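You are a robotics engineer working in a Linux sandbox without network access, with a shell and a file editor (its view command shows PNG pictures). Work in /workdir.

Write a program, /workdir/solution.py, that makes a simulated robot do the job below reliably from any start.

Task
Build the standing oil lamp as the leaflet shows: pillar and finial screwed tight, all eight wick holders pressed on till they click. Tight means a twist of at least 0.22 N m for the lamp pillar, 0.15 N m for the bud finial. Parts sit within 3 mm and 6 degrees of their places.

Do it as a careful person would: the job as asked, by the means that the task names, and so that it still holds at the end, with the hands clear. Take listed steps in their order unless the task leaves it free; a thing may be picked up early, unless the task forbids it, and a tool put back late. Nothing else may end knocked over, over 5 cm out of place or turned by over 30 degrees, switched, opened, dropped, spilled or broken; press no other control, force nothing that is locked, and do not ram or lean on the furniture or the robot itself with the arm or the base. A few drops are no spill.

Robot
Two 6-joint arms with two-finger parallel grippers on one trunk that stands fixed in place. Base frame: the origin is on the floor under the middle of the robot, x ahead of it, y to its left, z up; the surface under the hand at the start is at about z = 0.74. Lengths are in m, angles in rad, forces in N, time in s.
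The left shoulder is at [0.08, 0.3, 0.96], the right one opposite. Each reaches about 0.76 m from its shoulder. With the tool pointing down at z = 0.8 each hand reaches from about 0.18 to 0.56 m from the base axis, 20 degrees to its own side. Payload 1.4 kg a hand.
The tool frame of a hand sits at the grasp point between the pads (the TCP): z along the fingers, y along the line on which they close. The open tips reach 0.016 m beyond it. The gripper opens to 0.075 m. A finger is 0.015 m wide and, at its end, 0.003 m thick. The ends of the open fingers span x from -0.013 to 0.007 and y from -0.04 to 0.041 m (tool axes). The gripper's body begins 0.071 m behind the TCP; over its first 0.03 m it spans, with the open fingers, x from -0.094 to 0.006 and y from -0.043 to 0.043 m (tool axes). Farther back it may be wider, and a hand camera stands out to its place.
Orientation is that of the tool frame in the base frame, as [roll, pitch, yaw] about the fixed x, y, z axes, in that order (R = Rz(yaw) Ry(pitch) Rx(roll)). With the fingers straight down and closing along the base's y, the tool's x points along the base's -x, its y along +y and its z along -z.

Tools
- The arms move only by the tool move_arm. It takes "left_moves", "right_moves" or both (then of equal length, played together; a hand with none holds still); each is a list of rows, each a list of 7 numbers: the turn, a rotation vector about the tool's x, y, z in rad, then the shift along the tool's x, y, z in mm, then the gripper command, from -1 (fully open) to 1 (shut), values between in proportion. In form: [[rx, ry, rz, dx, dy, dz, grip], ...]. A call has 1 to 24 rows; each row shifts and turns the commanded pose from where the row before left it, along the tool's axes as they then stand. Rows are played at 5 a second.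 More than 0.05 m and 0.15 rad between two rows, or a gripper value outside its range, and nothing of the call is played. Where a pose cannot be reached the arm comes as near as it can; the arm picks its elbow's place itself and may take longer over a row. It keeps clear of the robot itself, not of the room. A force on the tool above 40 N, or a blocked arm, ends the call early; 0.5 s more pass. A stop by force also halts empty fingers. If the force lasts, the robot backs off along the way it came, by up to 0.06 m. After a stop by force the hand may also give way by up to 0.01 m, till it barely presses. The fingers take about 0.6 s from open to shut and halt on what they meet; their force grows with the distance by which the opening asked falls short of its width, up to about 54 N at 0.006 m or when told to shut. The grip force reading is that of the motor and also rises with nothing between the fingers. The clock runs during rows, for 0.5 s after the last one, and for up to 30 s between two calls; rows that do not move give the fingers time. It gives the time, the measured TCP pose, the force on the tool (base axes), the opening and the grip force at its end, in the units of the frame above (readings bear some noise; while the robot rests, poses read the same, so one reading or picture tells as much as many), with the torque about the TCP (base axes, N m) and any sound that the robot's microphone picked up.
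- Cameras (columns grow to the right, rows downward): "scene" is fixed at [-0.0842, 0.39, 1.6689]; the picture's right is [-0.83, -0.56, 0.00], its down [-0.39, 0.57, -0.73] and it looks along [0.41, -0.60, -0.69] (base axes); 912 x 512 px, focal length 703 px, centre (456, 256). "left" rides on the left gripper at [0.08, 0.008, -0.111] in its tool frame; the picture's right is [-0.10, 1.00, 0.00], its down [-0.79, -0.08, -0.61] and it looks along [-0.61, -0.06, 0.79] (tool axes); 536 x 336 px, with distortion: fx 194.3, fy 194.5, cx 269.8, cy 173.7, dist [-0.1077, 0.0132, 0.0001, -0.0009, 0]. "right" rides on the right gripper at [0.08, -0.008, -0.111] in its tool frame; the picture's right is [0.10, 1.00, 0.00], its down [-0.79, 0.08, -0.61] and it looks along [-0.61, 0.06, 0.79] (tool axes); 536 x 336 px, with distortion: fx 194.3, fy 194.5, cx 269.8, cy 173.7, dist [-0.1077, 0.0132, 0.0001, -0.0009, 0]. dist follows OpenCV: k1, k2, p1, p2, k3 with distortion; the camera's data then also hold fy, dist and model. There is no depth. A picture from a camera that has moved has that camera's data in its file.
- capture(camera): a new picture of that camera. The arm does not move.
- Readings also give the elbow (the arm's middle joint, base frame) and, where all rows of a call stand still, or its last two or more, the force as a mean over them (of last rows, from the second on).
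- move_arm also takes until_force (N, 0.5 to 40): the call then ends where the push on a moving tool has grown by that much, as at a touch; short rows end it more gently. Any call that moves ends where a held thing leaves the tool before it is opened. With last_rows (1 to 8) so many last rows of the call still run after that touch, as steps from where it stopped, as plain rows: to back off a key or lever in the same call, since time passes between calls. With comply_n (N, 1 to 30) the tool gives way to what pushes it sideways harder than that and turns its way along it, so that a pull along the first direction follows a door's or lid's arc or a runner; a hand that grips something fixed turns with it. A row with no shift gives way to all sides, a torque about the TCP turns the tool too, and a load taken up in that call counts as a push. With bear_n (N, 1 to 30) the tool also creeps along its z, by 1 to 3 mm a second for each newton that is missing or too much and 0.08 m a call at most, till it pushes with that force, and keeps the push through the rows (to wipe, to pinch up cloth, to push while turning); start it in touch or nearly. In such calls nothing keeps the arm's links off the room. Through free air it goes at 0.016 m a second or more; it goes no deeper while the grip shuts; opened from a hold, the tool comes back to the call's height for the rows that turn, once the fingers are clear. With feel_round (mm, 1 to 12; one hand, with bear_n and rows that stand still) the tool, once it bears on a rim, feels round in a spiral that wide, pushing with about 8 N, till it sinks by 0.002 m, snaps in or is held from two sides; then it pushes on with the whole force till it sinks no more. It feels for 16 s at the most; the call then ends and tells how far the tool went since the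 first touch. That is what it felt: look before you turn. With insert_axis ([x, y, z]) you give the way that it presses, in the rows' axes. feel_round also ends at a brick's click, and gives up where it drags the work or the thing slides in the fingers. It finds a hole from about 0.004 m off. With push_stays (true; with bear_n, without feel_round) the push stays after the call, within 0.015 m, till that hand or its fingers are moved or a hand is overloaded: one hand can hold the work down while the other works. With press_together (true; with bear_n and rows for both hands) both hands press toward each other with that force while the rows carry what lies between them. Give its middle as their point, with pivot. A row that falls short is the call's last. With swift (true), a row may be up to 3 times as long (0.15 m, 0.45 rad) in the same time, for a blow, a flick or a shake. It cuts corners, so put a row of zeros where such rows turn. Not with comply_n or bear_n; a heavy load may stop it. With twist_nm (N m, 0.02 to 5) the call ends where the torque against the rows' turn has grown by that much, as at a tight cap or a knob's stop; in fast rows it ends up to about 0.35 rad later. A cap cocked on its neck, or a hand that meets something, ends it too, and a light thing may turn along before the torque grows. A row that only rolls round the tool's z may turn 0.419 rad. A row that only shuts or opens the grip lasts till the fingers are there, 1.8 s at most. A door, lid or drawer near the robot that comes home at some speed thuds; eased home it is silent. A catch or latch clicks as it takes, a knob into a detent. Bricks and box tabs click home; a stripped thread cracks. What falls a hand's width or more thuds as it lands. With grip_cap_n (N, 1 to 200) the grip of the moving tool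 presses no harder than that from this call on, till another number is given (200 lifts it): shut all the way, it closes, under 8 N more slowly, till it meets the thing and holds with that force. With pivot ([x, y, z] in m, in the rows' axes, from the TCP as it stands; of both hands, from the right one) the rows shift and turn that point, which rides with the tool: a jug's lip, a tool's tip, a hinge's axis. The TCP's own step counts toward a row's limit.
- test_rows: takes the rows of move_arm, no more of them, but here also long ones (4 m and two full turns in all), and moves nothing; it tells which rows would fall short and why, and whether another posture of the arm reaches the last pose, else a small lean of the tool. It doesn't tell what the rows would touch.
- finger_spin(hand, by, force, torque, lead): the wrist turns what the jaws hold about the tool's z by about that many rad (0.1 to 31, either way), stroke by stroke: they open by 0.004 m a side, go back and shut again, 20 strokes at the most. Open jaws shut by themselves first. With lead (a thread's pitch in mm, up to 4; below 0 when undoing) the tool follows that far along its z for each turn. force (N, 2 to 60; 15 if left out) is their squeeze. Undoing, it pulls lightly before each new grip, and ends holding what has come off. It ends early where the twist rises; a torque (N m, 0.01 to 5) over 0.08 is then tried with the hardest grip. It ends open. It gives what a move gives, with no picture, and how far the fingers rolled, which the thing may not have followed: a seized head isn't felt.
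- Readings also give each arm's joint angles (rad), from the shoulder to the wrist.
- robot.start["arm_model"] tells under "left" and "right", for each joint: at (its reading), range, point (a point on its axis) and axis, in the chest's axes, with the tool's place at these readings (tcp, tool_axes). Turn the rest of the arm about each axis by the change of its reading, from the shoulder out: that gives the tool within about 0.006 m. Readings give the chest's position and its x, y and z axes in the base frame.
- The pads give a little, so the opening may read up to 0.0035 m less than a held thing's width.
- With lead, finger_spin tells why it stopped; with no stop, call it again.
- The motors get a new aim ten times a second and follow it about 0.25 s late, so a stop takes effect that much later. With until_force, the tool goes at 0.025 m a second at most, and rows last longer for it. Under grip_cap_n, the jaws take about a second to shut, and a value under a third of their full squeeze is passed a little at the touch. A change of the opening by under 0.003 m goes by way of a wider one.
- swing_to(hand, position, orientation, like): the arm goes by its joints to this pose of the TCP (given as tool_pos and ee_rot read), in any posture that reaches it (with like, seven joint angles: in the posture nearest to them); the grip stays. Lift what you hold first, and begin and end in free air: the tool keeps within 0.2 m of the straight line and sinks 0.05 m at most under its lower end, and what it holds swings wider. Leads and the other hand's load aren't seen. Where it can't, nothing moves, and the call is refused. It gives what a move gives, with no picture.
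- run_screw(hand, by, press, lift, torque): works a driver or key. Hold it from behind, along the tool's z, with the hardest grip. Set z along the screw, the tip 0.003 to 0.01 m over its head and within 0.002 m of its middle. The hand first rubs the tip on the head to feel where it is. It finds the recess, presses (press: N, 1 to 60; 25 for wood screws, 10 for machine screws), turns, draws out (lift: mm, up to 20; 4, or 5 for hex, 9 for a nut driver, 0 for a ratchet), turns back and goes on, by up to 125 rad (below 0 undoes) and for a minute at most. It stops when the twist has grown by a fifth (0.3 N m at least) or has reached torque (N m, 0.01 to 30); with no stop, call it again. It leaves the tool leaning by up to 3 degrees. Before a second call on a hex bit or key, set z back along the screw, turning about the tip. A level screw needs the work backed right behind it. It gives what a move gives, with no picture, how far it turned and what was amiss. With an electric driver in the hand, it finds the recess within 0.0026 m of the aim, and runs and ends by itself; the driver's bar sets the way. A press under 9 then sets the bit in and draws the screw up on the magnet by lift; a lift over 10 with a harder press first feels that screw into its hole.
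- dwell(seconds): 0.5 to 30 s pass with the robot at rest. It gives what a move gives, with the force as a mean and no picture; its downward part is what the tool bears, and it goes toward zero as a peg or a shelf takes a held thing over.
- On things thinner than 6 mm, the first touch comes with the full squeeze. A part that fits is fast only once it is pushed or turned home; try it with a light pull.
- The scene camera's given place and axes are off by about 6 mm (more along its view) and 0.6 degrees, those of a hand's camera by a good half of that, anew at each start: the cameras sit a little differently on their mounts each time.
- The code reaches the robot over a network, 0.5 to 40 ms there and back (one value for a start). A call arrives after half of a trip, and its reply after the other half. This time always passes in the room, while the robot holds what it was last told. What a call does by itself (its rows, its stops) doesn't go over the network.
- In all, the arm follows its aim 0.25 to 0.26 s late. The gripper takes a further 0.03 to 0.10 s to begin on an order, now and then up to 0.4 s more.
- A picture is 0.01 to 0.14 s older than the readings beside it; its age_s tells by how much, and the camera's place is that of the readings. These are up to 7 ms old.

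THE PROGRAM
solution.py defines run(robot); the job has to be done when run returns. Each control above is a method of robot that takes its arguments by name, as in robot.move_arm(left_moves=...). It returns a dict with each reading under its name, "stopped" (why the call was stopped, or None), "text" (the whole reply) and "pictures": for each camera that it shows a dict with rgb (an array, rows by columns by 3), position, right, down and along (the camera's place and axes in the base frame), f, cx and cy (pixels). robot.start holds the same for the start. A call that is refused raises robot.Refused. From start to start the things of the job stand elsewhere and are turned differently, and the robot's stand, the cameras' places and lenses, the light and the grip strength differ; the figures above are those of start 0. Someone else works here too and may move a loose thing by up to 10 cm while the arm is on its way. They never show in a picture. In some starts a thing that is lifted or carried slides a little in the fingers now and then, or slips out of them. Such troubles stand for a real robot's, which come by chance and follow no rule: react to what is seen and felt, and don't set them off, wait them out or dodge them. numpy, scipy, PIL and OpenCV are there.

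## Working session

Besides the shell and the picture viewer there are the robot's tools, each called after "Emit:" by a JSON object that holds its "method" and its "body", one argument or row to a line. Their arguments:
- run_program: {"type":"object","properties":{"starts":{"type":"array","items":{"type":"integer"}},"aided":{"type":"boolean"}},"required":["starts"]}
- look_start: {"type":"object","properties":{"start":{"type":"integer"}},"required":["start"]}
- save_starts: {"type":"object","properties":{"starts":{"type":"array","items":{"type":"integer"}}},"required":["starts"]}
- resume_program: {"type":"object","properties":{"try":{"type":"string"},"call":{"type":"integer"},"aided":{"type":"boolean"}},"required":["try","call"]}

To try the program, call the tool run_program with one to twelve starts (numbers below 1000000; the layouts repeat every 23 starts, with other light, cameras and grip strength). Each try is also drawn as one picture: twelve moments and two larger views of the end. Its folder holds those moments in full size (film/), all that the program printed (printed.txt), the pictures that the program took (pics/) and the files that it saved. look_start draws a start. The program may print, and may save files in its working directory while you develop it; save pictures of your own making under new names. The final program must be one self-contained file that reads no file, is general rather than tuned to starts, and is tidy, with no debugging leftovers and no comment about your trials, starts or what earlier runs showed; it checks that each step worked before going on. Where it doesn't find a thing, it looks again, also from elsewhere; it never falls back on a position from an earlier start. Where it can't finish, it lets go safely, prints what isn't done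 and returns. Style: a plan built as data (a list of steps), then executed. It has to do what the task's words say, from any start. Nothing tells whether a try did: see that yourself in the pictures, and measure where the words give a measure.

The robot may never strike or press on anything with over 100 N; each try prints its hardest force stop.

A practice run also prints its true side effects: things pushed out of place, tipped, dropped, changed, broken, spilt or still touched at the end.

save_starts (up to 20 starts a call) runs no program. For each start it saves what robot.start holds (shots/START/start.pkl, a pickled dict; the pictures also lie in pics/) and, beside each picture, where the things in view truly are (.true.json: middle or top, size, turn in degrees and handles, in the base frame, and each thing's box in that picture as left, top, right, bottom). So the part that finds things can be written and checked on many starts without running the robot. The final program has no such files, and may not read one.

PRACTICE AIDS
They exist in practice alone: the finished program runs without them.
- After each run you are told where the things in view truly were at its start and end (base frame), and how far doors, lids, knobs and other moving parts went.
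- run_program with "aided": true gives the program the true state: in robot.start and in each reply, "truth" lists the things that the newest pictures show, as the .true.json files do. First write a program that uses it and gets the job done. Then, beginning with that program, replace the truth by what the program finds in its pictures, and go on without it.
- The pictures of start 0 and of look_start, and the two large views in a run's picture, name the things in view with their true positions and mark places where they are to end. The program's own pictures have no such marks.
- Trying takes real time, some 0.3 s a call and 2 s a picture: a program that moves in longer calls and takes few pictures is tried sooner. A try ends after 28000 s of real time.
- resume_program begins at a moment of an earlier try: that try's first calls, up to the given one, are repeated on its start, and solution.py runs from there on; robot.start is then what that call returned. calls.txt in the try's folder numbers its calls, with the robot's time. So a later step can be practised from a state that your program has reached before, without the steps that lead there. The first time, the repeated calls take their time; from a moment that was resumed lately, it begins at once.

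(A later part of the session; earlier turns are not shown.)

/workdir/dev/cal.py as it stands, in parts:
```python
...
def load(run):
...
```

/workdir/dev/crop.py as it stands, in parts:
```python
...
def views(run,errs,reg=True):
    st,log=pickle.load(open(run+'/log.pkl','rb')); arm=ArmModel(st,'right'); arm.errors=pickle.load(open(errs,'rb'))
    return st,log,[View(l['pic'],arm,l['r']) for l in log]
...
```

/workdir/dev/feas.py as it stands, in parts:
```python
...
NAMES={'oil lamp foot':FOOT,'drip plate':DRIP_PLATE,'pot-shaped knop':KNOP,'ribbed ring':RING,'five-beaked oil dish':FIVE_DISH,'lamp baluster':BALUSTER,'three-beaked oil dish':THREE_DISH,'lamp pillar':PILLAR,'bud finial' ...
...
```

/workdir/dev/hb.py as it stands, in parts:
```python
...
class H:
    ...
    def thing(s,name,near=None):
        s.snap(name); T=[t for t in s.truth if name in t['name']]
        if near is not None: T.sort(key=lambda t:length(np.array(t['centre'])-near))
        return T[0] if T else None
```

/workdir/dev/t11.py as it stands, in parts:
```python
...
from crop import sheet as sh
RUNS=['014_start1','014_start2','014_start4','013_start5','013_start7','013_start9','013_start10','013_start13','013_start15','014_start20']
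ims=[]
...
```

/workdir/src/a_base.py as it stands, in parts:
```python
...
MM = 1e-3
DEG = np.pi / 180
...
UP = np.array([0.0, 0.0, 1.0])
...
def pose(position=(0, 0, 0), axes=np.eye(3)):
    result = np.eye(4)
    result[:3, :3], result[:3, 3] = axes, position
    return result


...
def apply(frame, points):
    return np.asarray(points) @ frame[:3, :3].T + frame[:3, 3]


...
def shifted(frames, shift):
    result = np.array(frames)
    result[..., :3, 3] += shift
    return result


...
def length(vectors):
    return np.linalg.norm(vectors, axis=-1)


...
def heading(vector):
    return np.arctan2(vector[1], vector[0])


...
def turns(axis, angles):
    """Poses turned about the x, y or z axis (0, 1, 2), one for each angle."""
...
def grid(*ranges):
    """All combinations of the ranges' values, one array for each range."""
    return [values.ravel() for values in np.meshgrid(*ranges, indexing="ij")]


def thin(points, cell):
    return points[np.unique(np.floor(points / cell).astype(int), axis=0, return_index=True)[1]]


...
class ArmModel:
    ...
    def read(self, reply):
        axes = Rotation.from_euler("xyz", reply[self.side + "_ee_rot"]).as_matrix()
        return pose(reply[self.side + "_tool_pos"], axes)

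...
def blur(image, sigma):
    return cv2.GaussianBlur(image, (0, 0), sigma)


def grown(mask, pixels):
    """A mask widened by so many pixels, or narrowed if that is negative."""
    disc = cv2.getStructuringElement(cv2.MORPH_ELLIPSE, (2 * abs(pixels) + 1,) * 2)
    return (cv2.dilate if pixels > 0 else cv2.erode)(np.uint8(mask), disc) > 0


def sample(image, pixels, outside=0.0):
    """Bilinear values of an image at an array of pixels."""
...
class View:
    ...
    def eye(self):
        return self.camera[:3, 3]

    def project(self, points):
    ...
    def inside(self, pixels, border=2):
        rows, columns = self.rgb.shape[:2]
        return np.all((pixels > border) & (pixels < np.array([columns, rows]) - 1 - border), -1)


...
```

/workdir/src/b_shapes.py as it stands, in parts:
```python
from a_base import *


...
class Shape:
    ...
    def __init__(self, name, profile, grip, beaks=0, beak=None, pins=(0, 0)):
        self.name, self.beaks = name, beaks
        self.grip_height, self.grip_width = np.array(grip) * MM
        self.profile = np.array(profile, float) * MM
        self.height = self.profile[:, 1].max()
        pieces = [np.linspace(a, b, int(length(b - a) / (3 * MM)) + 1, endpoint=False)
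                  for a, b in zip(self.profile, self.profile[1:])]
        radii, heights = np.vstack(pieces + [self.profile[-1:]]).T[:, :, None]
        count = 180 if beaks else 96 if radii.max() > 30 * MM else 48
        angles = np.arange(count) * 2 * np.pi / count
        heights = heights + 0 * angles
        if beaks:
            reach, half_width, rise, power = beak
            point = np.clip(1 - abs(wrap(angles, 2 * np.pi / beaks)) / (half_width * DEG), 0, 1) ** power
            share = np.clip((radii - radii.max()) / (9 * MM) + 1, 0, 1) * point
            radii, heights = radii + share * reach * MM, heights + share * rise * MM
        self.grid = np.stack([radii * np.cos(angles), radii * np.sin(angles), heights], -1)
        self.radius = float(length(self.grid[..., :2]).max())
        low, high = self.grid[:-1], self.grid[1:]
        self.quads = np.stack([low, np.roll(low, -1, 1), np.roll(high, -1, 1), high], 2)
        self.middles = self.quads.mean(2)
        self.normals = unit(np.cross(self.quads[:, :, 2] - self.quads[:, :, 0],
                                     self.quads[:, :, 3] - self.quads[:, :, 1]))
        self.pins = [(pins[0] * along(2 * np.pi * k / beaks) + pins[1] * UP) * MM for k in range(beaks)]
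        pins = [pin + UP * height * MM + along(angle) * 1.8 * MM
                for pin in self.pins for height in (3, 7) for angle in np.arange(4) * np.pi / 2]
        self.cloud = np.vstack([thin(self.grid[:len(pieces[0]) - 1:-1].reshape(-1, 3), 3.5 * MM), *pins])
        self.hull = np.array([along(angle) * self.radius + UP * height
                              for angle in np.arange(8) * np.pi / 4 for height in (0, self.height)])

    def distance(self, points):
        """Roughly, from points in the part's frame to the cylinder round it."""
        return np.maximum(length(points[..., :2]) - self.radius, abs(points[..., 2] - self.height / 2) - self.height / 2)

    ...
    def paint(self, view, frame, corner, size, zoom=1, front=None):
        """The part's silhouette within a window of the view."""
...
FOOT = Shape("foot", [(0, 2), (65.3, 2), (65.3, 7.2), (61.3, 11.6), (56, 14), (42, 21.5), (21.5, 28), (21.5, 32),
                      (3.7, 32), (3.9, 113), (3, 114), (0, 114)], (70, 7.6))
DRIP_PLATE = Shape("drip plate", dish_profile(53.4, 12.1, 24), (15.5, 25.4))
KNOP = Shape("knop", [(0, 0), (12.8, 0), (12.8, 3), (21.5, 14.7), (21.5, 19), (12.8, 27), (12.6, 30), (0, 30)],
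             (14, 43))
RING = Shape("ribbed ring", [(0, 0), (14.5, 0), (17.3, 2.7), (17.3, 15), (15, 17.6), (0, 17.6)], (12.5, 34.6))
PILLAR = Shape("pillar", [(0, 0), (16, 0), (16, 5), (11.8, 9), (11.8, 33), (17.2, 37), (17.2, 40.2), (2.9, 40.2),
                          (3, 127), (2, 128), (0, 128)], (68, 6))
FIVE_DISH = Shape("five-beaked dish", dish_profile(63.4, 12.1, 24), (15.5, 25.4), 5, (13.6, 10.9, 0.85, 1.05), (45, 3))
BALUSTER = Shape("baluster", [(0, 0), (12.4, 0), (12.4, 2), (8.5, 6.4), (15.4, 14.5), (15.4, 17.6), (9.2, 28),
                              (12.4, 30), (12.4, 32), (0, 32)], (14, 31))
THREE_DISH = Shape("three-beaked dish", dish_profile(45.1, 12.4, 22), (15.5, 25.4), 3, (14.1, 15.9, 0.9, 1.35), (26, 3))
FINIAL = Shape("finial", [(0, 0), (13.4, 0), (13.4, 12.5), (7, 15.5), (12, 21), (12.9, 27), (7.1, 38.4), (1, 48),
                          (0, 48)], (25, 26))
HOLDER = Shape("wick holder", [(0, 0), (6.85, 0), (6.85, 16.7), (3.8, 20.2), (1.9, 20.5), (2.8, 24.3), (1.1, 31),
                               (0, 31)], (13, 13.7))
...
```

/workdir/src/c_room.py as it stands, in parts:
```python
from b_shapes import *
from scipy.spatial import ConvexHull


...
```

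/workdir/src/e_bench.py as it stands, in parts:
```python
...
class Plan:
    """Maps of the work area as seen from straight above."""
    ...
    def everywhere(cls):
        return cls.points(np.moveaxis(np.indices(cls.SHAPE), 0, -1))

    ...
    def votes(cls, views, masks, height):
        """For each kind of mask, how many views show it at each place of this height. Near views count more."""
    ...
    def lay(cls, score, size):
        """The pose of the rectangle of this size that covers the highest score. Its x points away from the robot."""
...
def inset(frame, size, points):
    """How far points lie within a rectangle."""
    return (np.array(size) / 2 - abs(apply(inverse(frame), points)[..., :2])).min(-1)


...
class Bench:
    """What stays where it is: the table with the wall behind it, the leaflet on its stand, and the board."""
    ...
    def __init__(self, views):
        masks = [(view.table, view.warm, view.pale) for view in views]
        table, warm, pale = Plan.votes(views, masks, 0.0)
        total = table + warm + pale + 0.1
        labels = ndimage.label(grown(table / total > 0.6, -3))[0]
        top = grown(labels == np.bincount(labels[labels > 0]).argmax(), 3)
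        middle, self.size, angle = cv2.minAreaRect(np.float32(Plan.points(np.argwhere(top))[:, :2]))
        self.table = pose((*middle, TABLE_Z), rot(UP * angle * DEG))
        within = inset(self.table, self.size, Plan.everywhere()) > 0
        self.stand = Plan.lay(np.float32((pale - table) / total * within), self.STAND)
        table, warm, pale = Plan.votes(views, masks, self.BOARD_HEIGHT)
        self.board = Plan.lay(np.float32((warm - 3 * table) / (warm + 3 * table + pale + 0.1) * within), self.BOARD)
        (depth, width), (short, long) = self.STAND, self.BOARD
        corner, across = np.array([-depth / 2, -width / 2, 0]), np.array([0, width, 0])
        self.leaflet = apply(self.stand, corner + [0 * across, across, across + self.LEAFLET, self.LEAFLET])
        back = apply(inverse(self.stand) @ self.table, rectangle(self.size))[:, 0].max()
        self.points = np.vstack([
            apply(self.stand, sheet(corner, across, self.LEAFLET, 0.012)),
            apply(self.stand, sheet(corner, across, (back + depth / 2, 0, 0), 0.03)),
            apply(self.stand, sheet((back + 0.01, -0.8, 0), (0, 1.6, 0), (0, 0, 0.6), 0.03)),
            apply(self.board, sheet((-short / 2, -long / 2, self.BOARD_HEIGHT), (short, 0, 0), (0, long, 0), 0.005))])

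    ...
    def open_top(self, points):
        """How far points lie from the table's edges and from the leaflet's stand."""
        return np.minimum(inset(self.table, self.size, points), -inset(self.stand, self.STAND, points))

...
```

View /workdir/view/a.png

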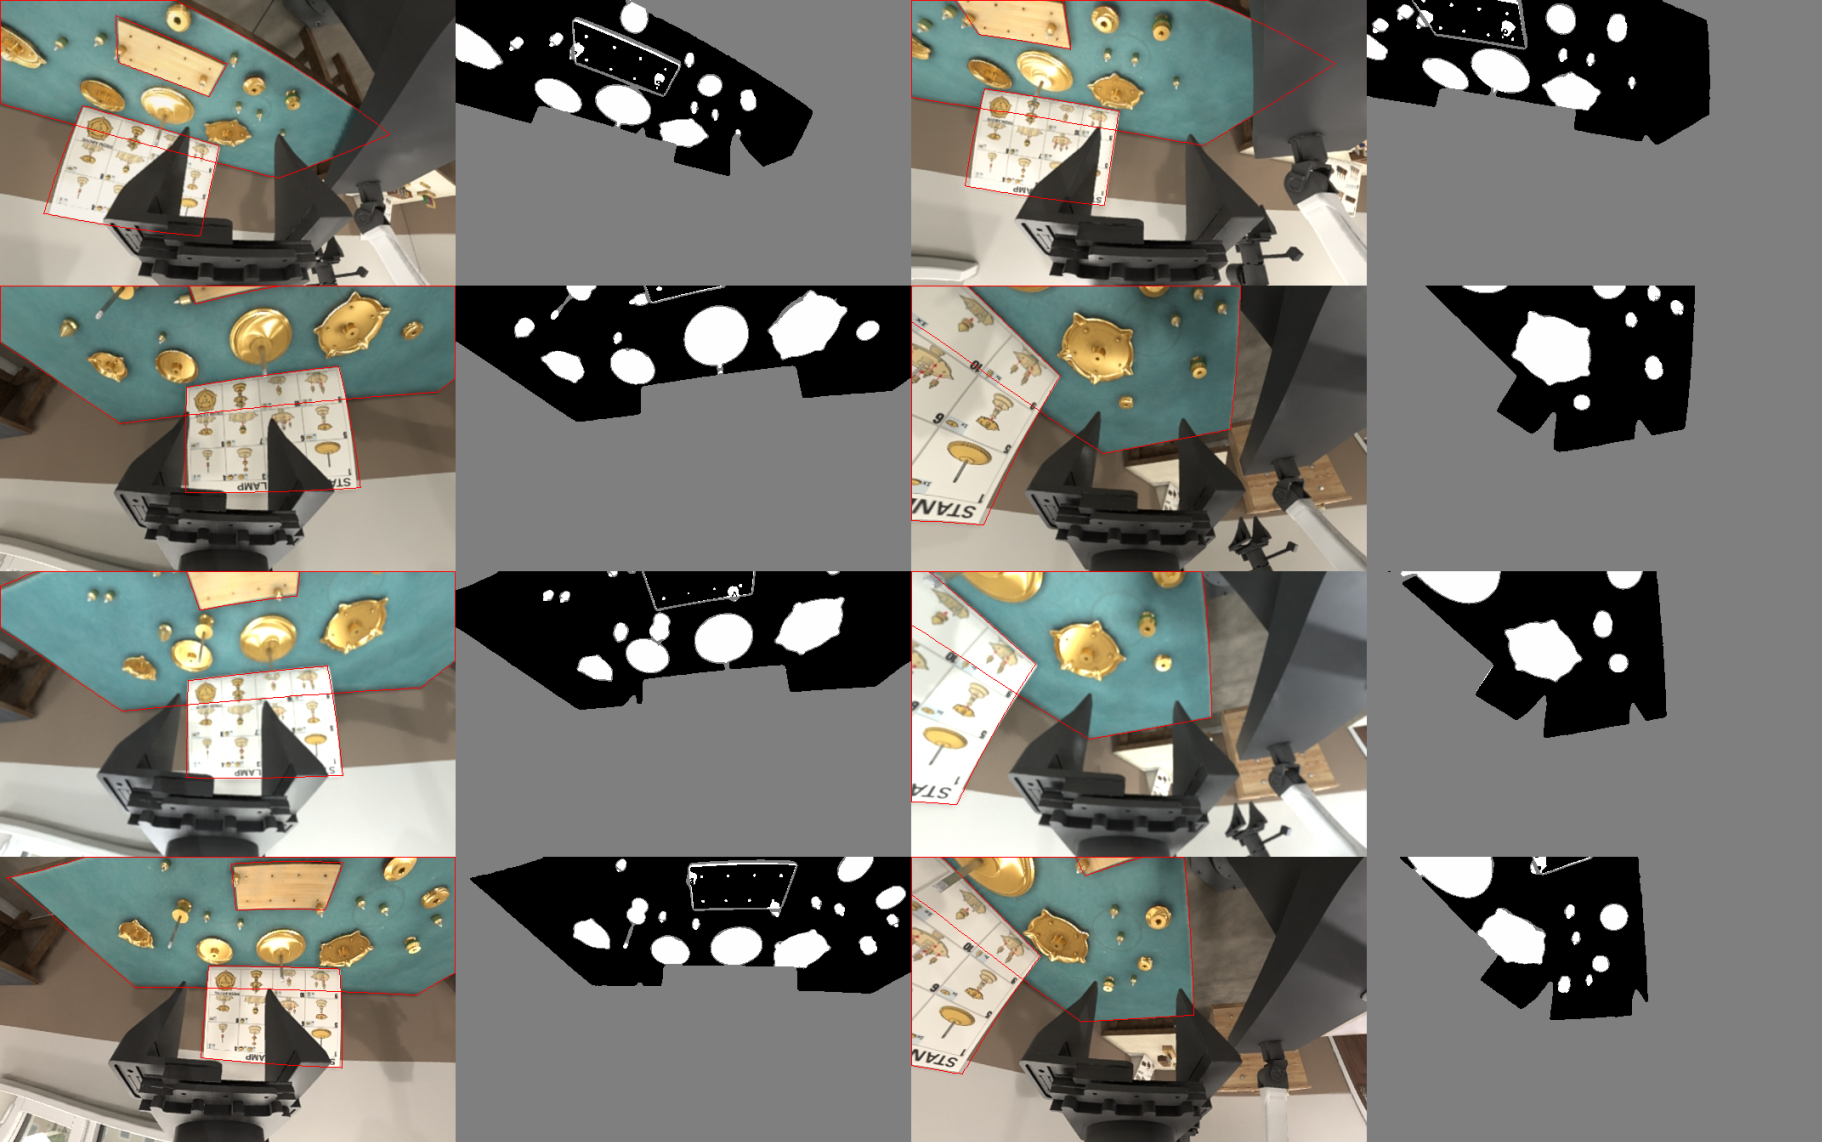

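```bash
cd /workdir; python - <<'E'
s=open('src/e_bench.py').read()
old=s[s.index("        table, warm, pale = Plan.votes(views, masks, self.BOARD_HEIGHT)"):s.index("        (depth, width), (short")]
new='''        slices = [(table, warm, pale), Plan.votes(views, masks, self.BOARD_HEIGHT)]
        solid = np.min([(warm - 3 * table) / (warm + 3 * table + pale + 0.1) for table, warm, pale in slices], 0)
        self.board = Plan.lay(blur(np.float32(solid * within), 2), self.BOARD)
'''
s=s.replace(old,new).replace("np.array([-depth / 2, -width / 2, 0]), np.array([0, width, 0])","np.array([-depth / 2, -width / 2 - 0.005, 0]), np.array([0, width + 0.01, 0])")
open('src/e_bench.py','w').write(s)
s=open('src/b_shapes.py').read()
s=s.replace("from a_base import *","from a_base import *\nfrom scipy.spatial import ConvexHull")
s=s.replace('''        self.hull = np.array([''','''        self.skin = thin(self.grid.reshape(-1, 3), max(self.radius / 14, 1.2 * MM))
        self.hull = np.array([''')
s=s.replace('''    def distance(self, points):
        """Roughly''','''    def rests(self):
        """The ways in which the part can rest on a level surface, upright first, with its middle over the origin."""
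        if self.radius > 0.04:
            return [np.eye(4)]
        (r, z), (last_r, last_z) = self.profile[1:].T, self.profile[:-1].T
        middle = UP * np.average((z + last_z) / 2, weights=(z - last_z) * (r * r + r * last_r + last_r * last_r))
        section = np.vstack([self.profile, self.profile * (-1, 1)])
        hull, found = ConvexHull(section), []
        for ends, (out, up, offset) in zip(section[hull.simplices], hull.equations):
            spots = np.sort((ends - middle[::2]) @ (-up, out))
            if out > -1e-6 and spots[0] < 0.5 * MM and spots[1] > -0.5 * MM and spots[1] - spots[0] > 2.5 * MM:
                frame = turns(1, np.arctan2(out, -up))
                found.append(shifted(frame, -apply(frame, middle) * (1, 1, 0) - UP * offset))
        return sorted(found, key=lambda frame: -frame[2, 2])

    def distance(self, points):
        """Roughly''')
open('src/b_shapes.py','w').write(s)
s=open('src/c_room.py').read().replace("from scipy.spatial import ConvexHull\n","")
open('src/c_room.py','w').write(s)
E
cat > src/f_find.py <<'E'
from e_bench import *


# ---------------------------------------------------------------- finding the parts

class Thing:
    """A part and where it is."""

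    def __init__(self, shape, frame):
        self.shape, self.frame, self.in_hand = shape, frame, None

    @property
    def position(self):
        return self.frame[:3, 3]

    @property
    def middle(self):
        return apply(self.frame, UP * self.shape.grip_height)

    @property
    def points(self):
        return apply(self.frame, self.shape.cloud)

    @property
    def upright(self):
        return self.frame[2, 2] > 0.9


class Finder:
    """Explains what several views show of brass by the silhouettes of parts."""

    def __init__(self, bench, views):
        self.bench, self.views = bench, views
        self.evidence = [bench.evidence(view) for view in views]

    def explain(self, thing):
        """Take a known thing out of the evidence."""
        for view, evidence in zip(self.views, self.evidence):
            if view.inside(view.project(thing.points)).any():
                covered = thing.shape.paint(view, thing.frame, np.zeros(2), evidence.shape[::-1])
                evidence[grown(covered, 2) & (evidence > 0)] = 0

    def spots(self):
        """Middles and radii of the lumps that no view sees through, the widest first."""
        masks = [(evidence > 0, evidence < 0, evidence == 0) for evidence in self.evidence]
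        places, found = Plan.everywhere(), []
        on_board = inset(self.bench.board, Bench.BOARD, places)
        for floor, where in ((0.0, on_board < 0), (Bench.BOARD_HEIGHT, on_board > -0.004)):
            full, empty, _ = Plan.votes(self.views, masks, floor + 0.008)
            solid = (full > 2.5 * empty + 0.5) & where & (self.bench.open_top(places) > -0.02)
            depth = blur(np.float32(ndimage.distance_transform_edt(solid)), 1) * Plan.CELL
            for cell in np.argwhere((depth == ndimage.maximum_filter(depth, 7)) & (depth > 3.2 * MM)):
                found.append((depth[tuple(cell)], Plan.points(cell, floor)))
        return sorted(found, key=lambda spot: -spot[0])

    def best_views(self, point, count=8):
        told = [np.mean(abs(sample(evidence, view.project(point + grid_of(0.012, 0.006))))) / length(view.eye - point)
                for view, evidence in zip(self.views, self.evidence)]
        return [k for k in np.argsort(told)[::-1][:count] if told[k] > 0]

    def score(self, shape, frame, chosen, shifts=np.zeros((1, 3))):
        """For shifts of a part: the area that it explains less what it wrongly covers, and that as a share."""
        points = apply(frame, shape.skin)
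        middle, cell = points.mean(0), max(shape.radius / 6, 2.5 * MM)
        gain, told, total = np.zeros(len(shifts)), np.zeros(len(shifts)), 1e-9
        for k in chosen:
            view = self.views[k]
            distance = length(middle - view.eye)
            across = (points - view.eye) @ np.linalg.svd((middle - view.eye)[None])[2][1:].T
            across *= (distance / length(points - view.eye))[:, None]
            kept = np.unique(np.floor(across / cell) @ (1, 4096), return_index=True)[1]
            moves = view.project(middle + shifts) - view.project(middle)
            values = sample(self.evidence[k], view.project(points[kept]) + moves[:, None])
            gain += np.sum(np.where(values > 0, values, 2 * values), 1) * cell ** 2 / distance
            told += np.sum(abs(values), 1) * cell ** 2 / distance
            total += len(kept) * cell ** 2 / distance
        return gain, gain / np.maximum(told, 0.4 * total)

    def match(self, shape, frames, chosen, reach):
        """The best of some poses, each shifted over the table: its gain, its share and the pose."""
        def best(frame, reach, step):
            shifts = grid_of(reach, step)
            gain, share = self.score(shape, frame, chosen, shifts)
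            return gain.max(), share[gain.argmax()], shifted(frame, shifts[gain.argmax()])

        frame = max((best(frame, reach, reach / 3) for frame in frames), key=lambda found: found[0])[2]
        return best(frame, reach / 3, reach / 12)

    def guesses(self, radius, point):
        """Every part, in every rest, that may make a lump of this radius here. The best comes first."""
        chosen, found = self.best_views(point + 0.01 * UP), []
        for shape in SHAPES if chosen else ():
            if not 0.45 * shape.radius - 2 * MM < radius < shape.radius + 0.012:
                continue
            for rest in shape.rests():
                period = 360 // shape.beaks if shape.beaks else 1 if abs(rest[2, 2]) > 0.99 else 360
                frames = shifted(turns(2, np.arange(0, period, min(period / 10, 20)) * DEG)[:period] @ rest, point)
                found.append((*self.match(shape, frames, chosen, 0.009), shape))
        return sorted(found, key=lambda guess: -guess[0])

    def find(self):
        things = []
        for _ in range(2):
            for radius, point in self.spots():
                guesses = [guess for guess in self.guesses(radius, point) if guess[1] > 0.5]
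                if guesses:
                    things.append(Thing(guesses[0][3], guesses[0][2]))
                    things[-1].guesses = guesses
                    self.explain(things[-1])
        return things


def grid_of(reach, step):
    """Level shifts in a square."""
    steps = np.arange(-reach, reach + step / 2, step)
    return np.column_stack(grid(steps, steps, [0.0]))


SHAPES = (FOOT, DRIP_PLATE, KNOP, RING, PILLAR, FIVE_DISH, BALUSTER, THREE_DISH, FINIAL, HOLDER)
E
cat > dev/t12.py <<'E'
from cal import *
from f_find import *
from feas import NAMES
RUNS=['014_start1','014_start2','014_start4','013_start5','013_start7','013_start9','013_start10','013_start13','013_start15','014_start20']
if len(sys.argv)==1:
  for s in SHAPES: print(s.name,[(round(np.degrees(np.arccos(r[2,2]))),np.round(r[:3,3]/MM,1)) for r in s.rests()])
for run in [RUNS[int(i)] for i in sys.argv[1:]]:
    st,M,V,scene,T=load(run); t=time.time(); B=Bench(V); F=Finder(B,V); th=F.find(); print(run,'%.1fs'%(time.time()-t),len(th),len(T),heading(B.board[:,0])/DEG)
    for x in th:
        t=min(T,key=lambda t:length(np.array(t['centre'][:2])-x.middle[:2])); d=(x.middle[:2]-t['centre'][:2])/MM; g=x.guesses
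        bad=NAMES[t['name']] is not x.shape or length(d)>(12 if x.shape.beaks else 6) or (t['tilt']>0)==x.upright
        nx=[h for h in g[1:] if h[3] is not x.shape or abs(h[2][2,2]-x.frame[2,2])>.1]
        if bad or g[0][1]<.8 or (nx and nx[0][0]>.93*g[0][0]): print('  ','BAD' if bad else '   ',t['name'][:8],'as',x.shape.name[:8],d,'up %.1f share %.2f'%(x.frame[2,2],g[0][1]),[(h[3].name[:5],round(h[2][2,2],1),round(h[0]/g[0][0],2)) for h in nx[:2]])
    for t in T:
        if min(length(np.array(t['centre'][:2])-x.middle[:2]) for x in th)>.012: print('   MISSED',t['name'],t['centre'])
E
export OMP_NUM_THREADS=1; python dev/t12.py; (python dev/t12.py 0 1 2 > /tmp/a & python dev/t12.py 3 4 7 >/tmp/b; wait); cat /tmp/a /tmp/b
```

```text
foot [(0, array([0., 0., 0.]))]
drip plate [(0, array([0., 0., 0.]))]
knop [(0, array([0., 0., 0.])), (59, array([-13.,   0.,  11.])), (90, array([-15.1,   0. ,  21.5])), (129, array([-11.8,   0. ,  28.7])), (180, array([ 0.,  0., 30.]))]
ribbed ring [(0, array([0., 0., 0.])), (90, array([-8.8,  0. , 17.3])), (180, array([ 0. ,  0. , 17.6]))]
pillar [(0, array([0., 0., 0.])), (88, array([-26.3,   0. ,  16. ])), (180, array([  0.,   0., 128.]))]
five-beaked dish [(0, array([0., 0., 0.]))]
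baluster [(0, array([0., 0., 0.])), (78, array([-16. ,   0. ,  12.1])), (90, array([-16.3,   0. ,  15.4])), (102, array([-16. ,   0. ,  18.7])), (180, array([ 0.,  0., 32.]))]
three-beaked dish [(0, array([0., 0., 0.]))]
finial [(0, array([0., 0., 0.])), (92, array([-18. ,   0. ,  13.8]))]
wick holder [(0, array([0., 0., 0.])), (90, array([-10.4,   0. ,   6.8]))]
014_start1 18.4s 17 16 46.5
   BAD oil lamp as foot [-7.75 14.75] up 1.0 share 1.00 [('five-', np.float64(1.0), np.float64(0.88)), ('three', np.float64(1.0), np.float64(0.56))]
   BAD five-bea as five-bea [-8.5 16.5] up 1.0 share 0.98 [('foot', np.float64(1.0), np.float64(0.83)), ('drip ', np.float64(1.0), np.float64(0.66))]
   BAD drip pla as drip pla [-7.5  18.25] up 1.0 share 1.00 [('three', np.float64(1.0), np.float64(0.87))]
   BAD three-be as three-be [ 0.75 27.  ] up 1.0 share 0.97 [('drip ', np.float64(1.0), np.float64(0.89))]
   BAD pot-shap as knop [-6.75  7.75] up 1.0 share 1.00 [('knop', np.float64(-1.0), np.float64(0.98)), ('knop', np.float64(0.5), np.float64(0.89))]
   BAD ribbed r as ribbed r [-3. 10.] up -1.0 share 1.00 [('ribbe', np.float64(1.0), np.float64(1.0)), ('knop', np.float64(0.5), np.float64(0.92))]
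   BAD lamp pil as pillar [ 0.75 18.5 ] up 1.0 share 0.70 [('finia', np.float64(1.0), np.float64(0.99)), ('pilla', np.float64(0.0), np.float64(0.97))]
   BAD bud fini as finial [ 3.5  15.75] up 1.0 share 0.97 [('balus', np.float64(1.0), np.float64(0.96)), ('balus', np.float64(-1.0), np.float64(0.96))]
   BAD five-bea as pillar [ 85.05 139.19] up 0.0 share 0.95 [('knop', np.float64(-1.0), np.float64(0.83)), ('knop', np.float64(1.0), np.float64(0.83))]
   BAD lamp bal as baluster [-9.  5.] up -1.0 share 0.99 [('balus', np.float64(1.0), np.float64(0.99)), ('finia', np.float64(1.0), np.float64(0.89))]
   BAD five-bea as baluster [ 90.99 130.73] up 0.2 share 0.55 [('balus', np.float64(-0.2), np.float64(1.0)), ('balus', np.float64(0.0), np.float64(0.97))]
   BAD wick hol as wick hol [ 0.   15.75] up 1.0 share 0.88 [('wick ', np.float64(0.0), np.float64(0.81))]
   BAD wick hol as wick hol [-4.75 13.25] up 1.0 share 0.82 [('wick ', np.float64(0.0), np.float64(0.86))]
   BAD wick hol as wick hol [-4.5   8.75] up 1.0 share 0.66 []
   BAD wick hol as wick hol [ 33.75 -27.  ] up 1.0 share 0.58 []
   BAD wick hol as wick hol [-9.    7.25] up 1.0 share 0.51 []
   BAD wick hol as wick hol [ 0.75 18.25] up 1.0 share 0.82 [('wick ', np.float64(0.0), np.float64(0.82))]
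   MISSED oil lamp foot [0.574, -0.04, 0.797]
   MISSED drip plate [0.71, -0.125, 0.752]
   MISSED five-beaked oil dish [0.463, 0.097, 0.752]
   MISSED three-beaked oil dish [0.773, -0.299, 0.751]
   MISSED lamp pillar [0.681, -0.37, 0.804]
   MISSED bud finial [0.61, -0.337, 0.764]
   MISSED wick holder [0.66, -0.256, 0.755]
   MISSED wick holder [0.578, -0.229, 0.755]
   MISSED wick holder [0.443, -0.1, 0.767]
   MISSED wick holder [0.552, -0.201, 0.767]
   MISSED wick holder [0.31, 0.128, 0.755]
014_start2 21.9s 19 16 -2.0
   BAD oil lamp as foot [-12.75  -4.5 ] up 1.0 share 1.00 [('five-', np.float64(1.0), np.float64(0.8)), ('drip ', np.float64(1.0), np.float64(0.68))]
   BAD drip pla as drip pla [-18.75  -4.  ] up 1.0 share 1.00 [('three', np.float64(1.0), np.float64(0.82))]
   BAD three-be as three-be [-32.     1.25] up 1.0 share 1.00 [('drip ', np.float64(1.0), np.float64(0.74))]
   BAD pot-shap as knop [-10.25  -2.25] up 1.0 share 1.00 [('knop', np.float64(-1.0), np.float64(0.98)), ('knop', np.float64(-0.6), np.float64(0.91))]
   BAD ribbed r as ribbed r [-6. -7.] up -1.0 share 1.00 [('ribbe', np.float64(1.0), np.float64(1.0)), ('balus', np.float64(-0.2), np.float64(0.73))]
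   BAD lamp pil as pillar [-17.25   0.5 ] up 1.0 share 0.83 [('knop', np.float64(0.0), np.float64(0.8)), ('knop', np.float64(-0.6), np.float64(0.78))]
   BAD lamp bal as baluster [-6.5  -2.25] up -1.0 share 0.99 [('balus', np.float64(1.0), np.float64(0.99)), ('finia', np.float64(1.0), np.float64(0.9))]
   BAD bud fini as finial [-22.  -3.] up 1.0 share 0.94 [('balus', np.float64(0.2), np.float64(0.93)), ('ribbe', np.float64(0.0), np.float64(0.92))]
   BAD five-bea as pillar [236.71  -4.75] up 0.0 share 0.95 [('knop', np.float64(-1.0), np.float64(0.92)), ('knop', np.float64(1.0), np.float64(0.89))]
   BAD five-bea as ribbed r [155. -13.] up 1.0 share 0.52 [('ribbe', np.float64(-1.0), np.float64(1.0)), ('finia', np.float64(-0.0), np.float64(0.95))]
   BAD wick hol as wick hol [-4.23  9.6 ] up 0.0 share 0.98 [('wick ', np.float64(1.0), np.float64(0.56))]
   BAD wick hol as wick hol [-16.46   0.4 ] up 0.0 share 0.96 [('wick ', np.float64(1.0), np.float64(0.67))]
   BAD wick hol as wick hol [-14.     1.25] up 1.0 share 0.69 []
   BAD wick hol as wick hol [-7.5 -1.5] up 1.0 share 0.76 []
   BAD wick hol as wick hol [-8.25 -0.  ] up 1.0 share 0.68 []
   BAD wick hol as wick hol [-16.75  -4.25] up 1.0 share 0.82 []
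   BAD lamp pil as wick hol [-50.5 -55.5] up 1.0 share 0.60 []
   BAD wick hol as wick hol [-7.5   0.75] up 1.0 share 0.56 []
   MISSED oil lamp foot [0.437, -0.334, 0.797]
   MISSED drip plate [0.468, -0.545, 0.752]
   MISSED three-beaked oil dish [0.423, -0.72, 0.751]
   MISSED lamp pillar [0.272, -0.534, 0.804]
   MISSED bud finial [0.298, -0.713, 0.764]
   MISSED wick holder [0.328, -0.463, 0.747]
   MISSED wick holder [0.382, -0.535, 0.755]
   MISSED wick holder [0.23, -0.378, 0.747]
014_start4 16.1s 12 16 -2.0
   BAD oil lamp as foot [ -9.75 -14.  ] up 1.0 share 1.00 [('five-', np.float64(1.0), np.float64(0.82)), ('drip ', np.float64(1.0), np.float64(0.69))]
   BAD five-bea as five-bea [ -4.5 -19.5] up 1.0 share 0.99 [('foot', np.float64(1.0), np.float64(0.8)), ('drip ', np.float64(1.0), np.float64(0.67))]
   BAD drip pla as drip pla [-18.25 -12.75] up 1.0 share 1.00 [('three', np.float64(1.0), np.float64(0.82))]
   BAD three-be as three-be [-23.  -6.] up 1.0 share 0.97 [('drip ', np.float64(1.0), np.float64(0.66))]
   BAD pot-shap as knop [-6.   -7.25] up 1.0 share 0.99 [('knop', np.float64(-1.0), np.float64(0.98)), ('knop', np.float64(0.5), np.float64(0.91))]
   BAD ribbed r as ribbed r [-0.75 -9.  ] up -1.0 share 1.00 [('ribbe', np.float64(1.0), np.float64(1.0)), ('balus', np.float64(-0.2), np.float64(0.69))]
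   BAD lamp pil as pillar [-14.75 -11.25] up 1.0 share 0.98 [('knop', np.float64(0.0), np.float64(0.81)), ('pilla', np.float64(0.0), np.float64(0.8))]
   BAD bud fini as ribbed r [-22.06 -12.36] up 0.0 share 0.99 [('finia', np.float64(1.0), np.float64(0.97)), ('balus', np.float64(-1.0), np.float64(0.93))]
   BAD lamp bal as baluster [-4.25 -8.75] up -1.0 share 0.98 [('balus', np.float64(1.0), np.float64(1.0)), ('finia', np.float64(1.0), np.float64(0.91))]
   BAD five-bea as pillar [231.46 -55.  ] up 0.0 share 0.88 [('finia', np.float64(-0.0), np.float64(0.86)), ('knop', np.float64(-1.0), np.float64(0.86))]
   BAD wick hol as wick hol [-14.    -7.25] up 1.0 share 0.65 []
   BAD wick hol as wick hol [-11.    -6.25] up 1.0 share 0.63 []
   MISSED oil lamp foot [0.49, -0.312, 0.797]
   MISSED drip plate [0.502, -0.507, 0.752]
   MISSED five-beaked oil dish [0.473, -0.115, 0.752]
   MISSED three-beaked oil dish [0.51, -0.68, 0.751]
   MISSED lamp pillar [0.417, -0.441, 0.804]
   MISSED bud finial [0.413, -0.533, 0.764]
   MISSED wick holder [0.267, -0.313, 0.755]
   MISSED wick holder [0.306, -0.456, 0.755]
   MISSED wick holder [0.291, -0.414, 0.755]
   MISSED wick holder [0.261, -0.357, 0.755]
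   MISSED wick holder [0.303, -0.489, 0.755]
   MISSED wick holder [0.304, -0.633, 0.755]
   MISSED wick holder [0.316, -0.602, 0.755]
013_start5 14.9s 18 16 0.0
   BAD oil lamp as foot [-7.    5.75] up 1.0 share 1.00 [('five-', np.float64(1.0), np.float64(0.86)), ('three', np.float64(1.0), np.float64(0.57))]
   BAD drip pla as drip pla [-7.75  7.25] up 1.0 share 1.00 [('three', np.float64(1.0), np.float64(0.83))]
   BAD three-be as three-be [-10.25   7.25] up 1.0 share 0.99 [('drip ', np.float64(1.0), np.float64(0.75))]
   BAD pot-shap as knop [-7.75  2.5 ] up 1.0 share 1.00 [('knop', np.float64(-1.0), np.float64(0.98)), ('knop', np.float64(-0.6), np.float64(0.95))]
   BAD ribbed r as ribbed r [-9.25  1.75] up 1.0 share 1.00 [('ribbe', np.float64(-1.0), np.float64(1.0)), ('balus', np.float64(-0.2), np.float64(0.76))]
   BAD lamp pil as pillar [-5.75  5.75] up 1.0 share 0.84 [('knop', np.float64(0.0), np.float64(0.84)), ('knop', np.float64(-0.6), np.float64(0.84))]
   BAD bud fini as finial [-7.25  3.  ] up 1.0 share 0.96 [('balus', np.float64(1.0), np.float64(0.93)), ('balus', np.float64(-1.0), np.float64(0.92))]
   BAD lamp bal as baluster [-11.5    2.75] up -1.0 share 0.99 [('balus', np.float64(1.0), np.float64(0.99)), ('finia', np.float64(1.0), np.float64(0.92))]
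   BAD five-bea as pillar [199.21  25.25] up 0.0 share 0.82 [('knop', np.float64(-1.0), np.float64(0.95)), ('finia', np.float64(-0.0), np.float64(0.93))]
   BAD wick hol as wick hol [-7.25  3.75] up 1.0 share 0.85 []
   BAD wick hol as wick hol [-8.25  4.  ] up 1.0 share 0.74 []
   BAD wick hol as wick hol [-5.75  5.25] up 1.0 share 0.95 [('wick ', np.float64(0.0), np.float64(0.58))]
   BAD lamp pil as wick hol [20.75 52.75] up 1.0 share 0.87 []
   BAD wick hol as wick hol [-10.    2.5] up 1.0 share 0.60 []
   BAD wick hol as wick hol [-9.25  3.25] up 1.0 share 0.90 [('wick ', np.float64(0.0), np.float64(0.73))]
   BAD wick hol as wick hol [-6.75  5.75] up 1.0 share 0.60 []
   MISSED three-beaked oil dish [0.496, -0.678, 0.751]
013_start7 15.8s 19 16 47.5
   BAD oil lamp as foot [-5.75 16.75] up 1.0 share 1.00 [('five-', np.float64(1.0), np.float64(0.81)), ('drip ', np.float64(1.0), np.float64(0.66))]
   BAD five-bea as five-bea [-5.5 17. ] up 1.0 share 0.99 [('foot', np.float64(1.0), np.float64(0.86)), ('drip ', np.float64(1.0), np.float64(0.67))]
   BAD drip pla as drip pla [-5.  20.5] up 1.0 share 1.00 [('three', np.float64(1.0), np.float64(0.82))]
   BAD three-be as three-be [ 5.75 28.25] up 1.0 share 0.97 [('drip ', np.float64(1.0), np.float64(0.68))]
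   BAD pot-shap as knop [-7.    5.25] up 1.0 share 1.00 [('knop', np.float64(-1.0), np.float64(0.99)), ('knop', np.float64(0.5), np.float64(0.93))]
   BAD ribbed r as ribbed r [-11.5   9. ] up -1.0 share 1.00 [('ribbe', np.float64(1.0), np.float64(0.99)), ('balus', np.float64(1.0), np.float64(0.77))]
   BAD lamp pil as finial [-4.5 26. ] up 1.0 share 1.00 [('pilla', np.float64(1.0), np.float64(0.99)), ('balus', np.float64(-1.0), np.float64(0.9))]
   BAD lamp bal as baluster [-7.5   8.75] up -1.0 share 0.99 [('balus', np.float64(1.0), np.float64(0.99)), ('finia', np.float64(1.0), np.float64(0.89))]
   BAD bud fini as finial [ 2.   17.75] up 1.0 share 0.91 [('balus', np.float64(-1.0), np.float64(0.95)), ('balus', np.float64(1.0), np.float64(0.94))]
   BAD wick hol as pillar [202.95  87.31] up 0.0 share 0.93 [('pilla', np.float64(1.0), np.float64(0.89)), ('knop', np.float64(0.0), np.float64(0.86))]
   BAD wick hol as finial [209.61  83.75] up -0.0 share 0.69 [('balus', np.float64(0.0), np.float64(0.82)), ('balus', np.float64(-0.2), np.float64(0.8))]
   BAD wick hol as wick hol [-87.25  -6.25] up 1.0 share 0.51 []
   BAD wick hol as wick hol [-6.25 10.75] up 1.0 share 0.72 []
   BAD wick hol as wick hol [ 2.75 19.75] up 1.0 share 0.61 [('wick ', np.float64(0.0), np.float64(0.79))]
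   BAD wick hol as wick hol [-12.25   9.75] up 1.0 share 0.54 []
   BAD wick hol as wick hol [ 5.   16.75] up 1.0 share 0.63 []
   BAD wick hol as wick hol [-1.5  10.75] up 1.0 share 0.71 []
   BAD wick hol as wick hol [-3.75  8.75] up 1.0 share 0.84 []
   BAD wick hol as wick hol [142.27  29.55] up 0.0 share 0.53 [('wick ', np.float64(1.0), np.float64(0.91))]
   MISSED oil lamp foot [0.52, 0.166, 0.797]
   MISSED drip plate [0.62, 0.073, 0.752]
   MISSED ribbed ring [0.288, 0.317, 0.749]
   MISSED five-beaked oil dish [0.406, 0.279, 0.752]
   MISSED three-beaked oil dish [0.689, -0.136, 0.751]
   MISSED lamp pillar [0.786, 0.05, 0.804]
   MISSED bud finial [0.533, -0.017, 0.764]
   MISSED wick holder [0.496, 0.064, 0.755]
   MISSED wick holder [0.476, -0.1, 0.755]
   MISSED wick holder [0.574, -0.049, 0.755]
   MISSED wick holder [0.325, 0.383, 0.755]
   MISSED wick holder [0.345, 0.198, 0.755]
013_start13 27.1s 15 16 51.99999999999999
   BAD oil lamp as foot [-6.75 -1.5 ] up 1.0 share 1.00 [('five-', np.float64(1.0), np.float64(0.86)), ('drip ', np.float64(1.0), np.float64(0.68))]
   BAD drip pla as drip pla [-10.25  -1.  ] up 1.0 share 1.00 [('three', np.float64(1.0), np.float64(0.86))]
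   BAD pot-shap as knop [-7.   -1.75] up 1.0 share 1.00 [('knop', np.float64(-1.0), np.float64(0.98)), ('knop', np.float64(0.5), np.float64(0.89))]
   BAD ribbed r as ribbed r [-7.25 -1.75] up 1.0 share 1.00 [('ribbe', np.float64(-1.0), np.float64(1.0)), ('balus', np.float64(-0.2), np.float64(0.67))]
   BAD lamp pil as pillar [-8.   0.5] up 1.0 share 0.82 [('finia', np.float64(1.0), np.float64(0.92)), ('balus', np.float64(1.0), np.float64(0.82))]
   BAD lamp bal as baluster [-7.5 -1.5] up 1.0 share 0.98 [('balus', np.float64(-1.0), np.float64(0.99)), ('finia', np.float64(1.0), np.float64(0.93))]
   BAD bud fini as ribbed r [-8.11 -1.11] up 0.0 share 0.94 [('finia', np.float64(1.0), np.float64(0.89)), ('balus', np.float64(-1.0), np.float64(0.84))]
   BAD five-bea as pillar [ 80.05 153.19] up 0.0 share 0.93 [('knop', np.float64(1.0), np.float64(0.88)), ('knop', np.float64(-0.6), np.float64(0.86))]
   BAD five-bea as wick hol [ 76.07 151.79] up 0.0 share 0.57 []
   BAD five-bea as wick hol [ 97.52 145.35] up 0.0 share 0.51 []
   BAD wick hol as wick hol [-32.77  43.8 ] up 0.0 share 0.96 []
   BAD wick hol as wick hol [-6.75 -0.5 ] up 1.0 share 0.92 [('wick ', np.float64(0.0), np.float64(0.76))]
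   BAD wick hol as wick hol [-7.25 -1.25] up 1.0 share 0.79 [('wick ', np.float64(0.0), np.float64(0.77))]
   MISSED wick holder [0.273, 0.069, 0.755]
   MISSED wick holder [0.76, -0.146, 0.755]
   MISSED wick holder [0.273, 0.147, 0.755]
   MISSED wick holder [0.528, -0.226, 0.755]
   MISSED wick holder [0.433, 0.033, 0.755]
```

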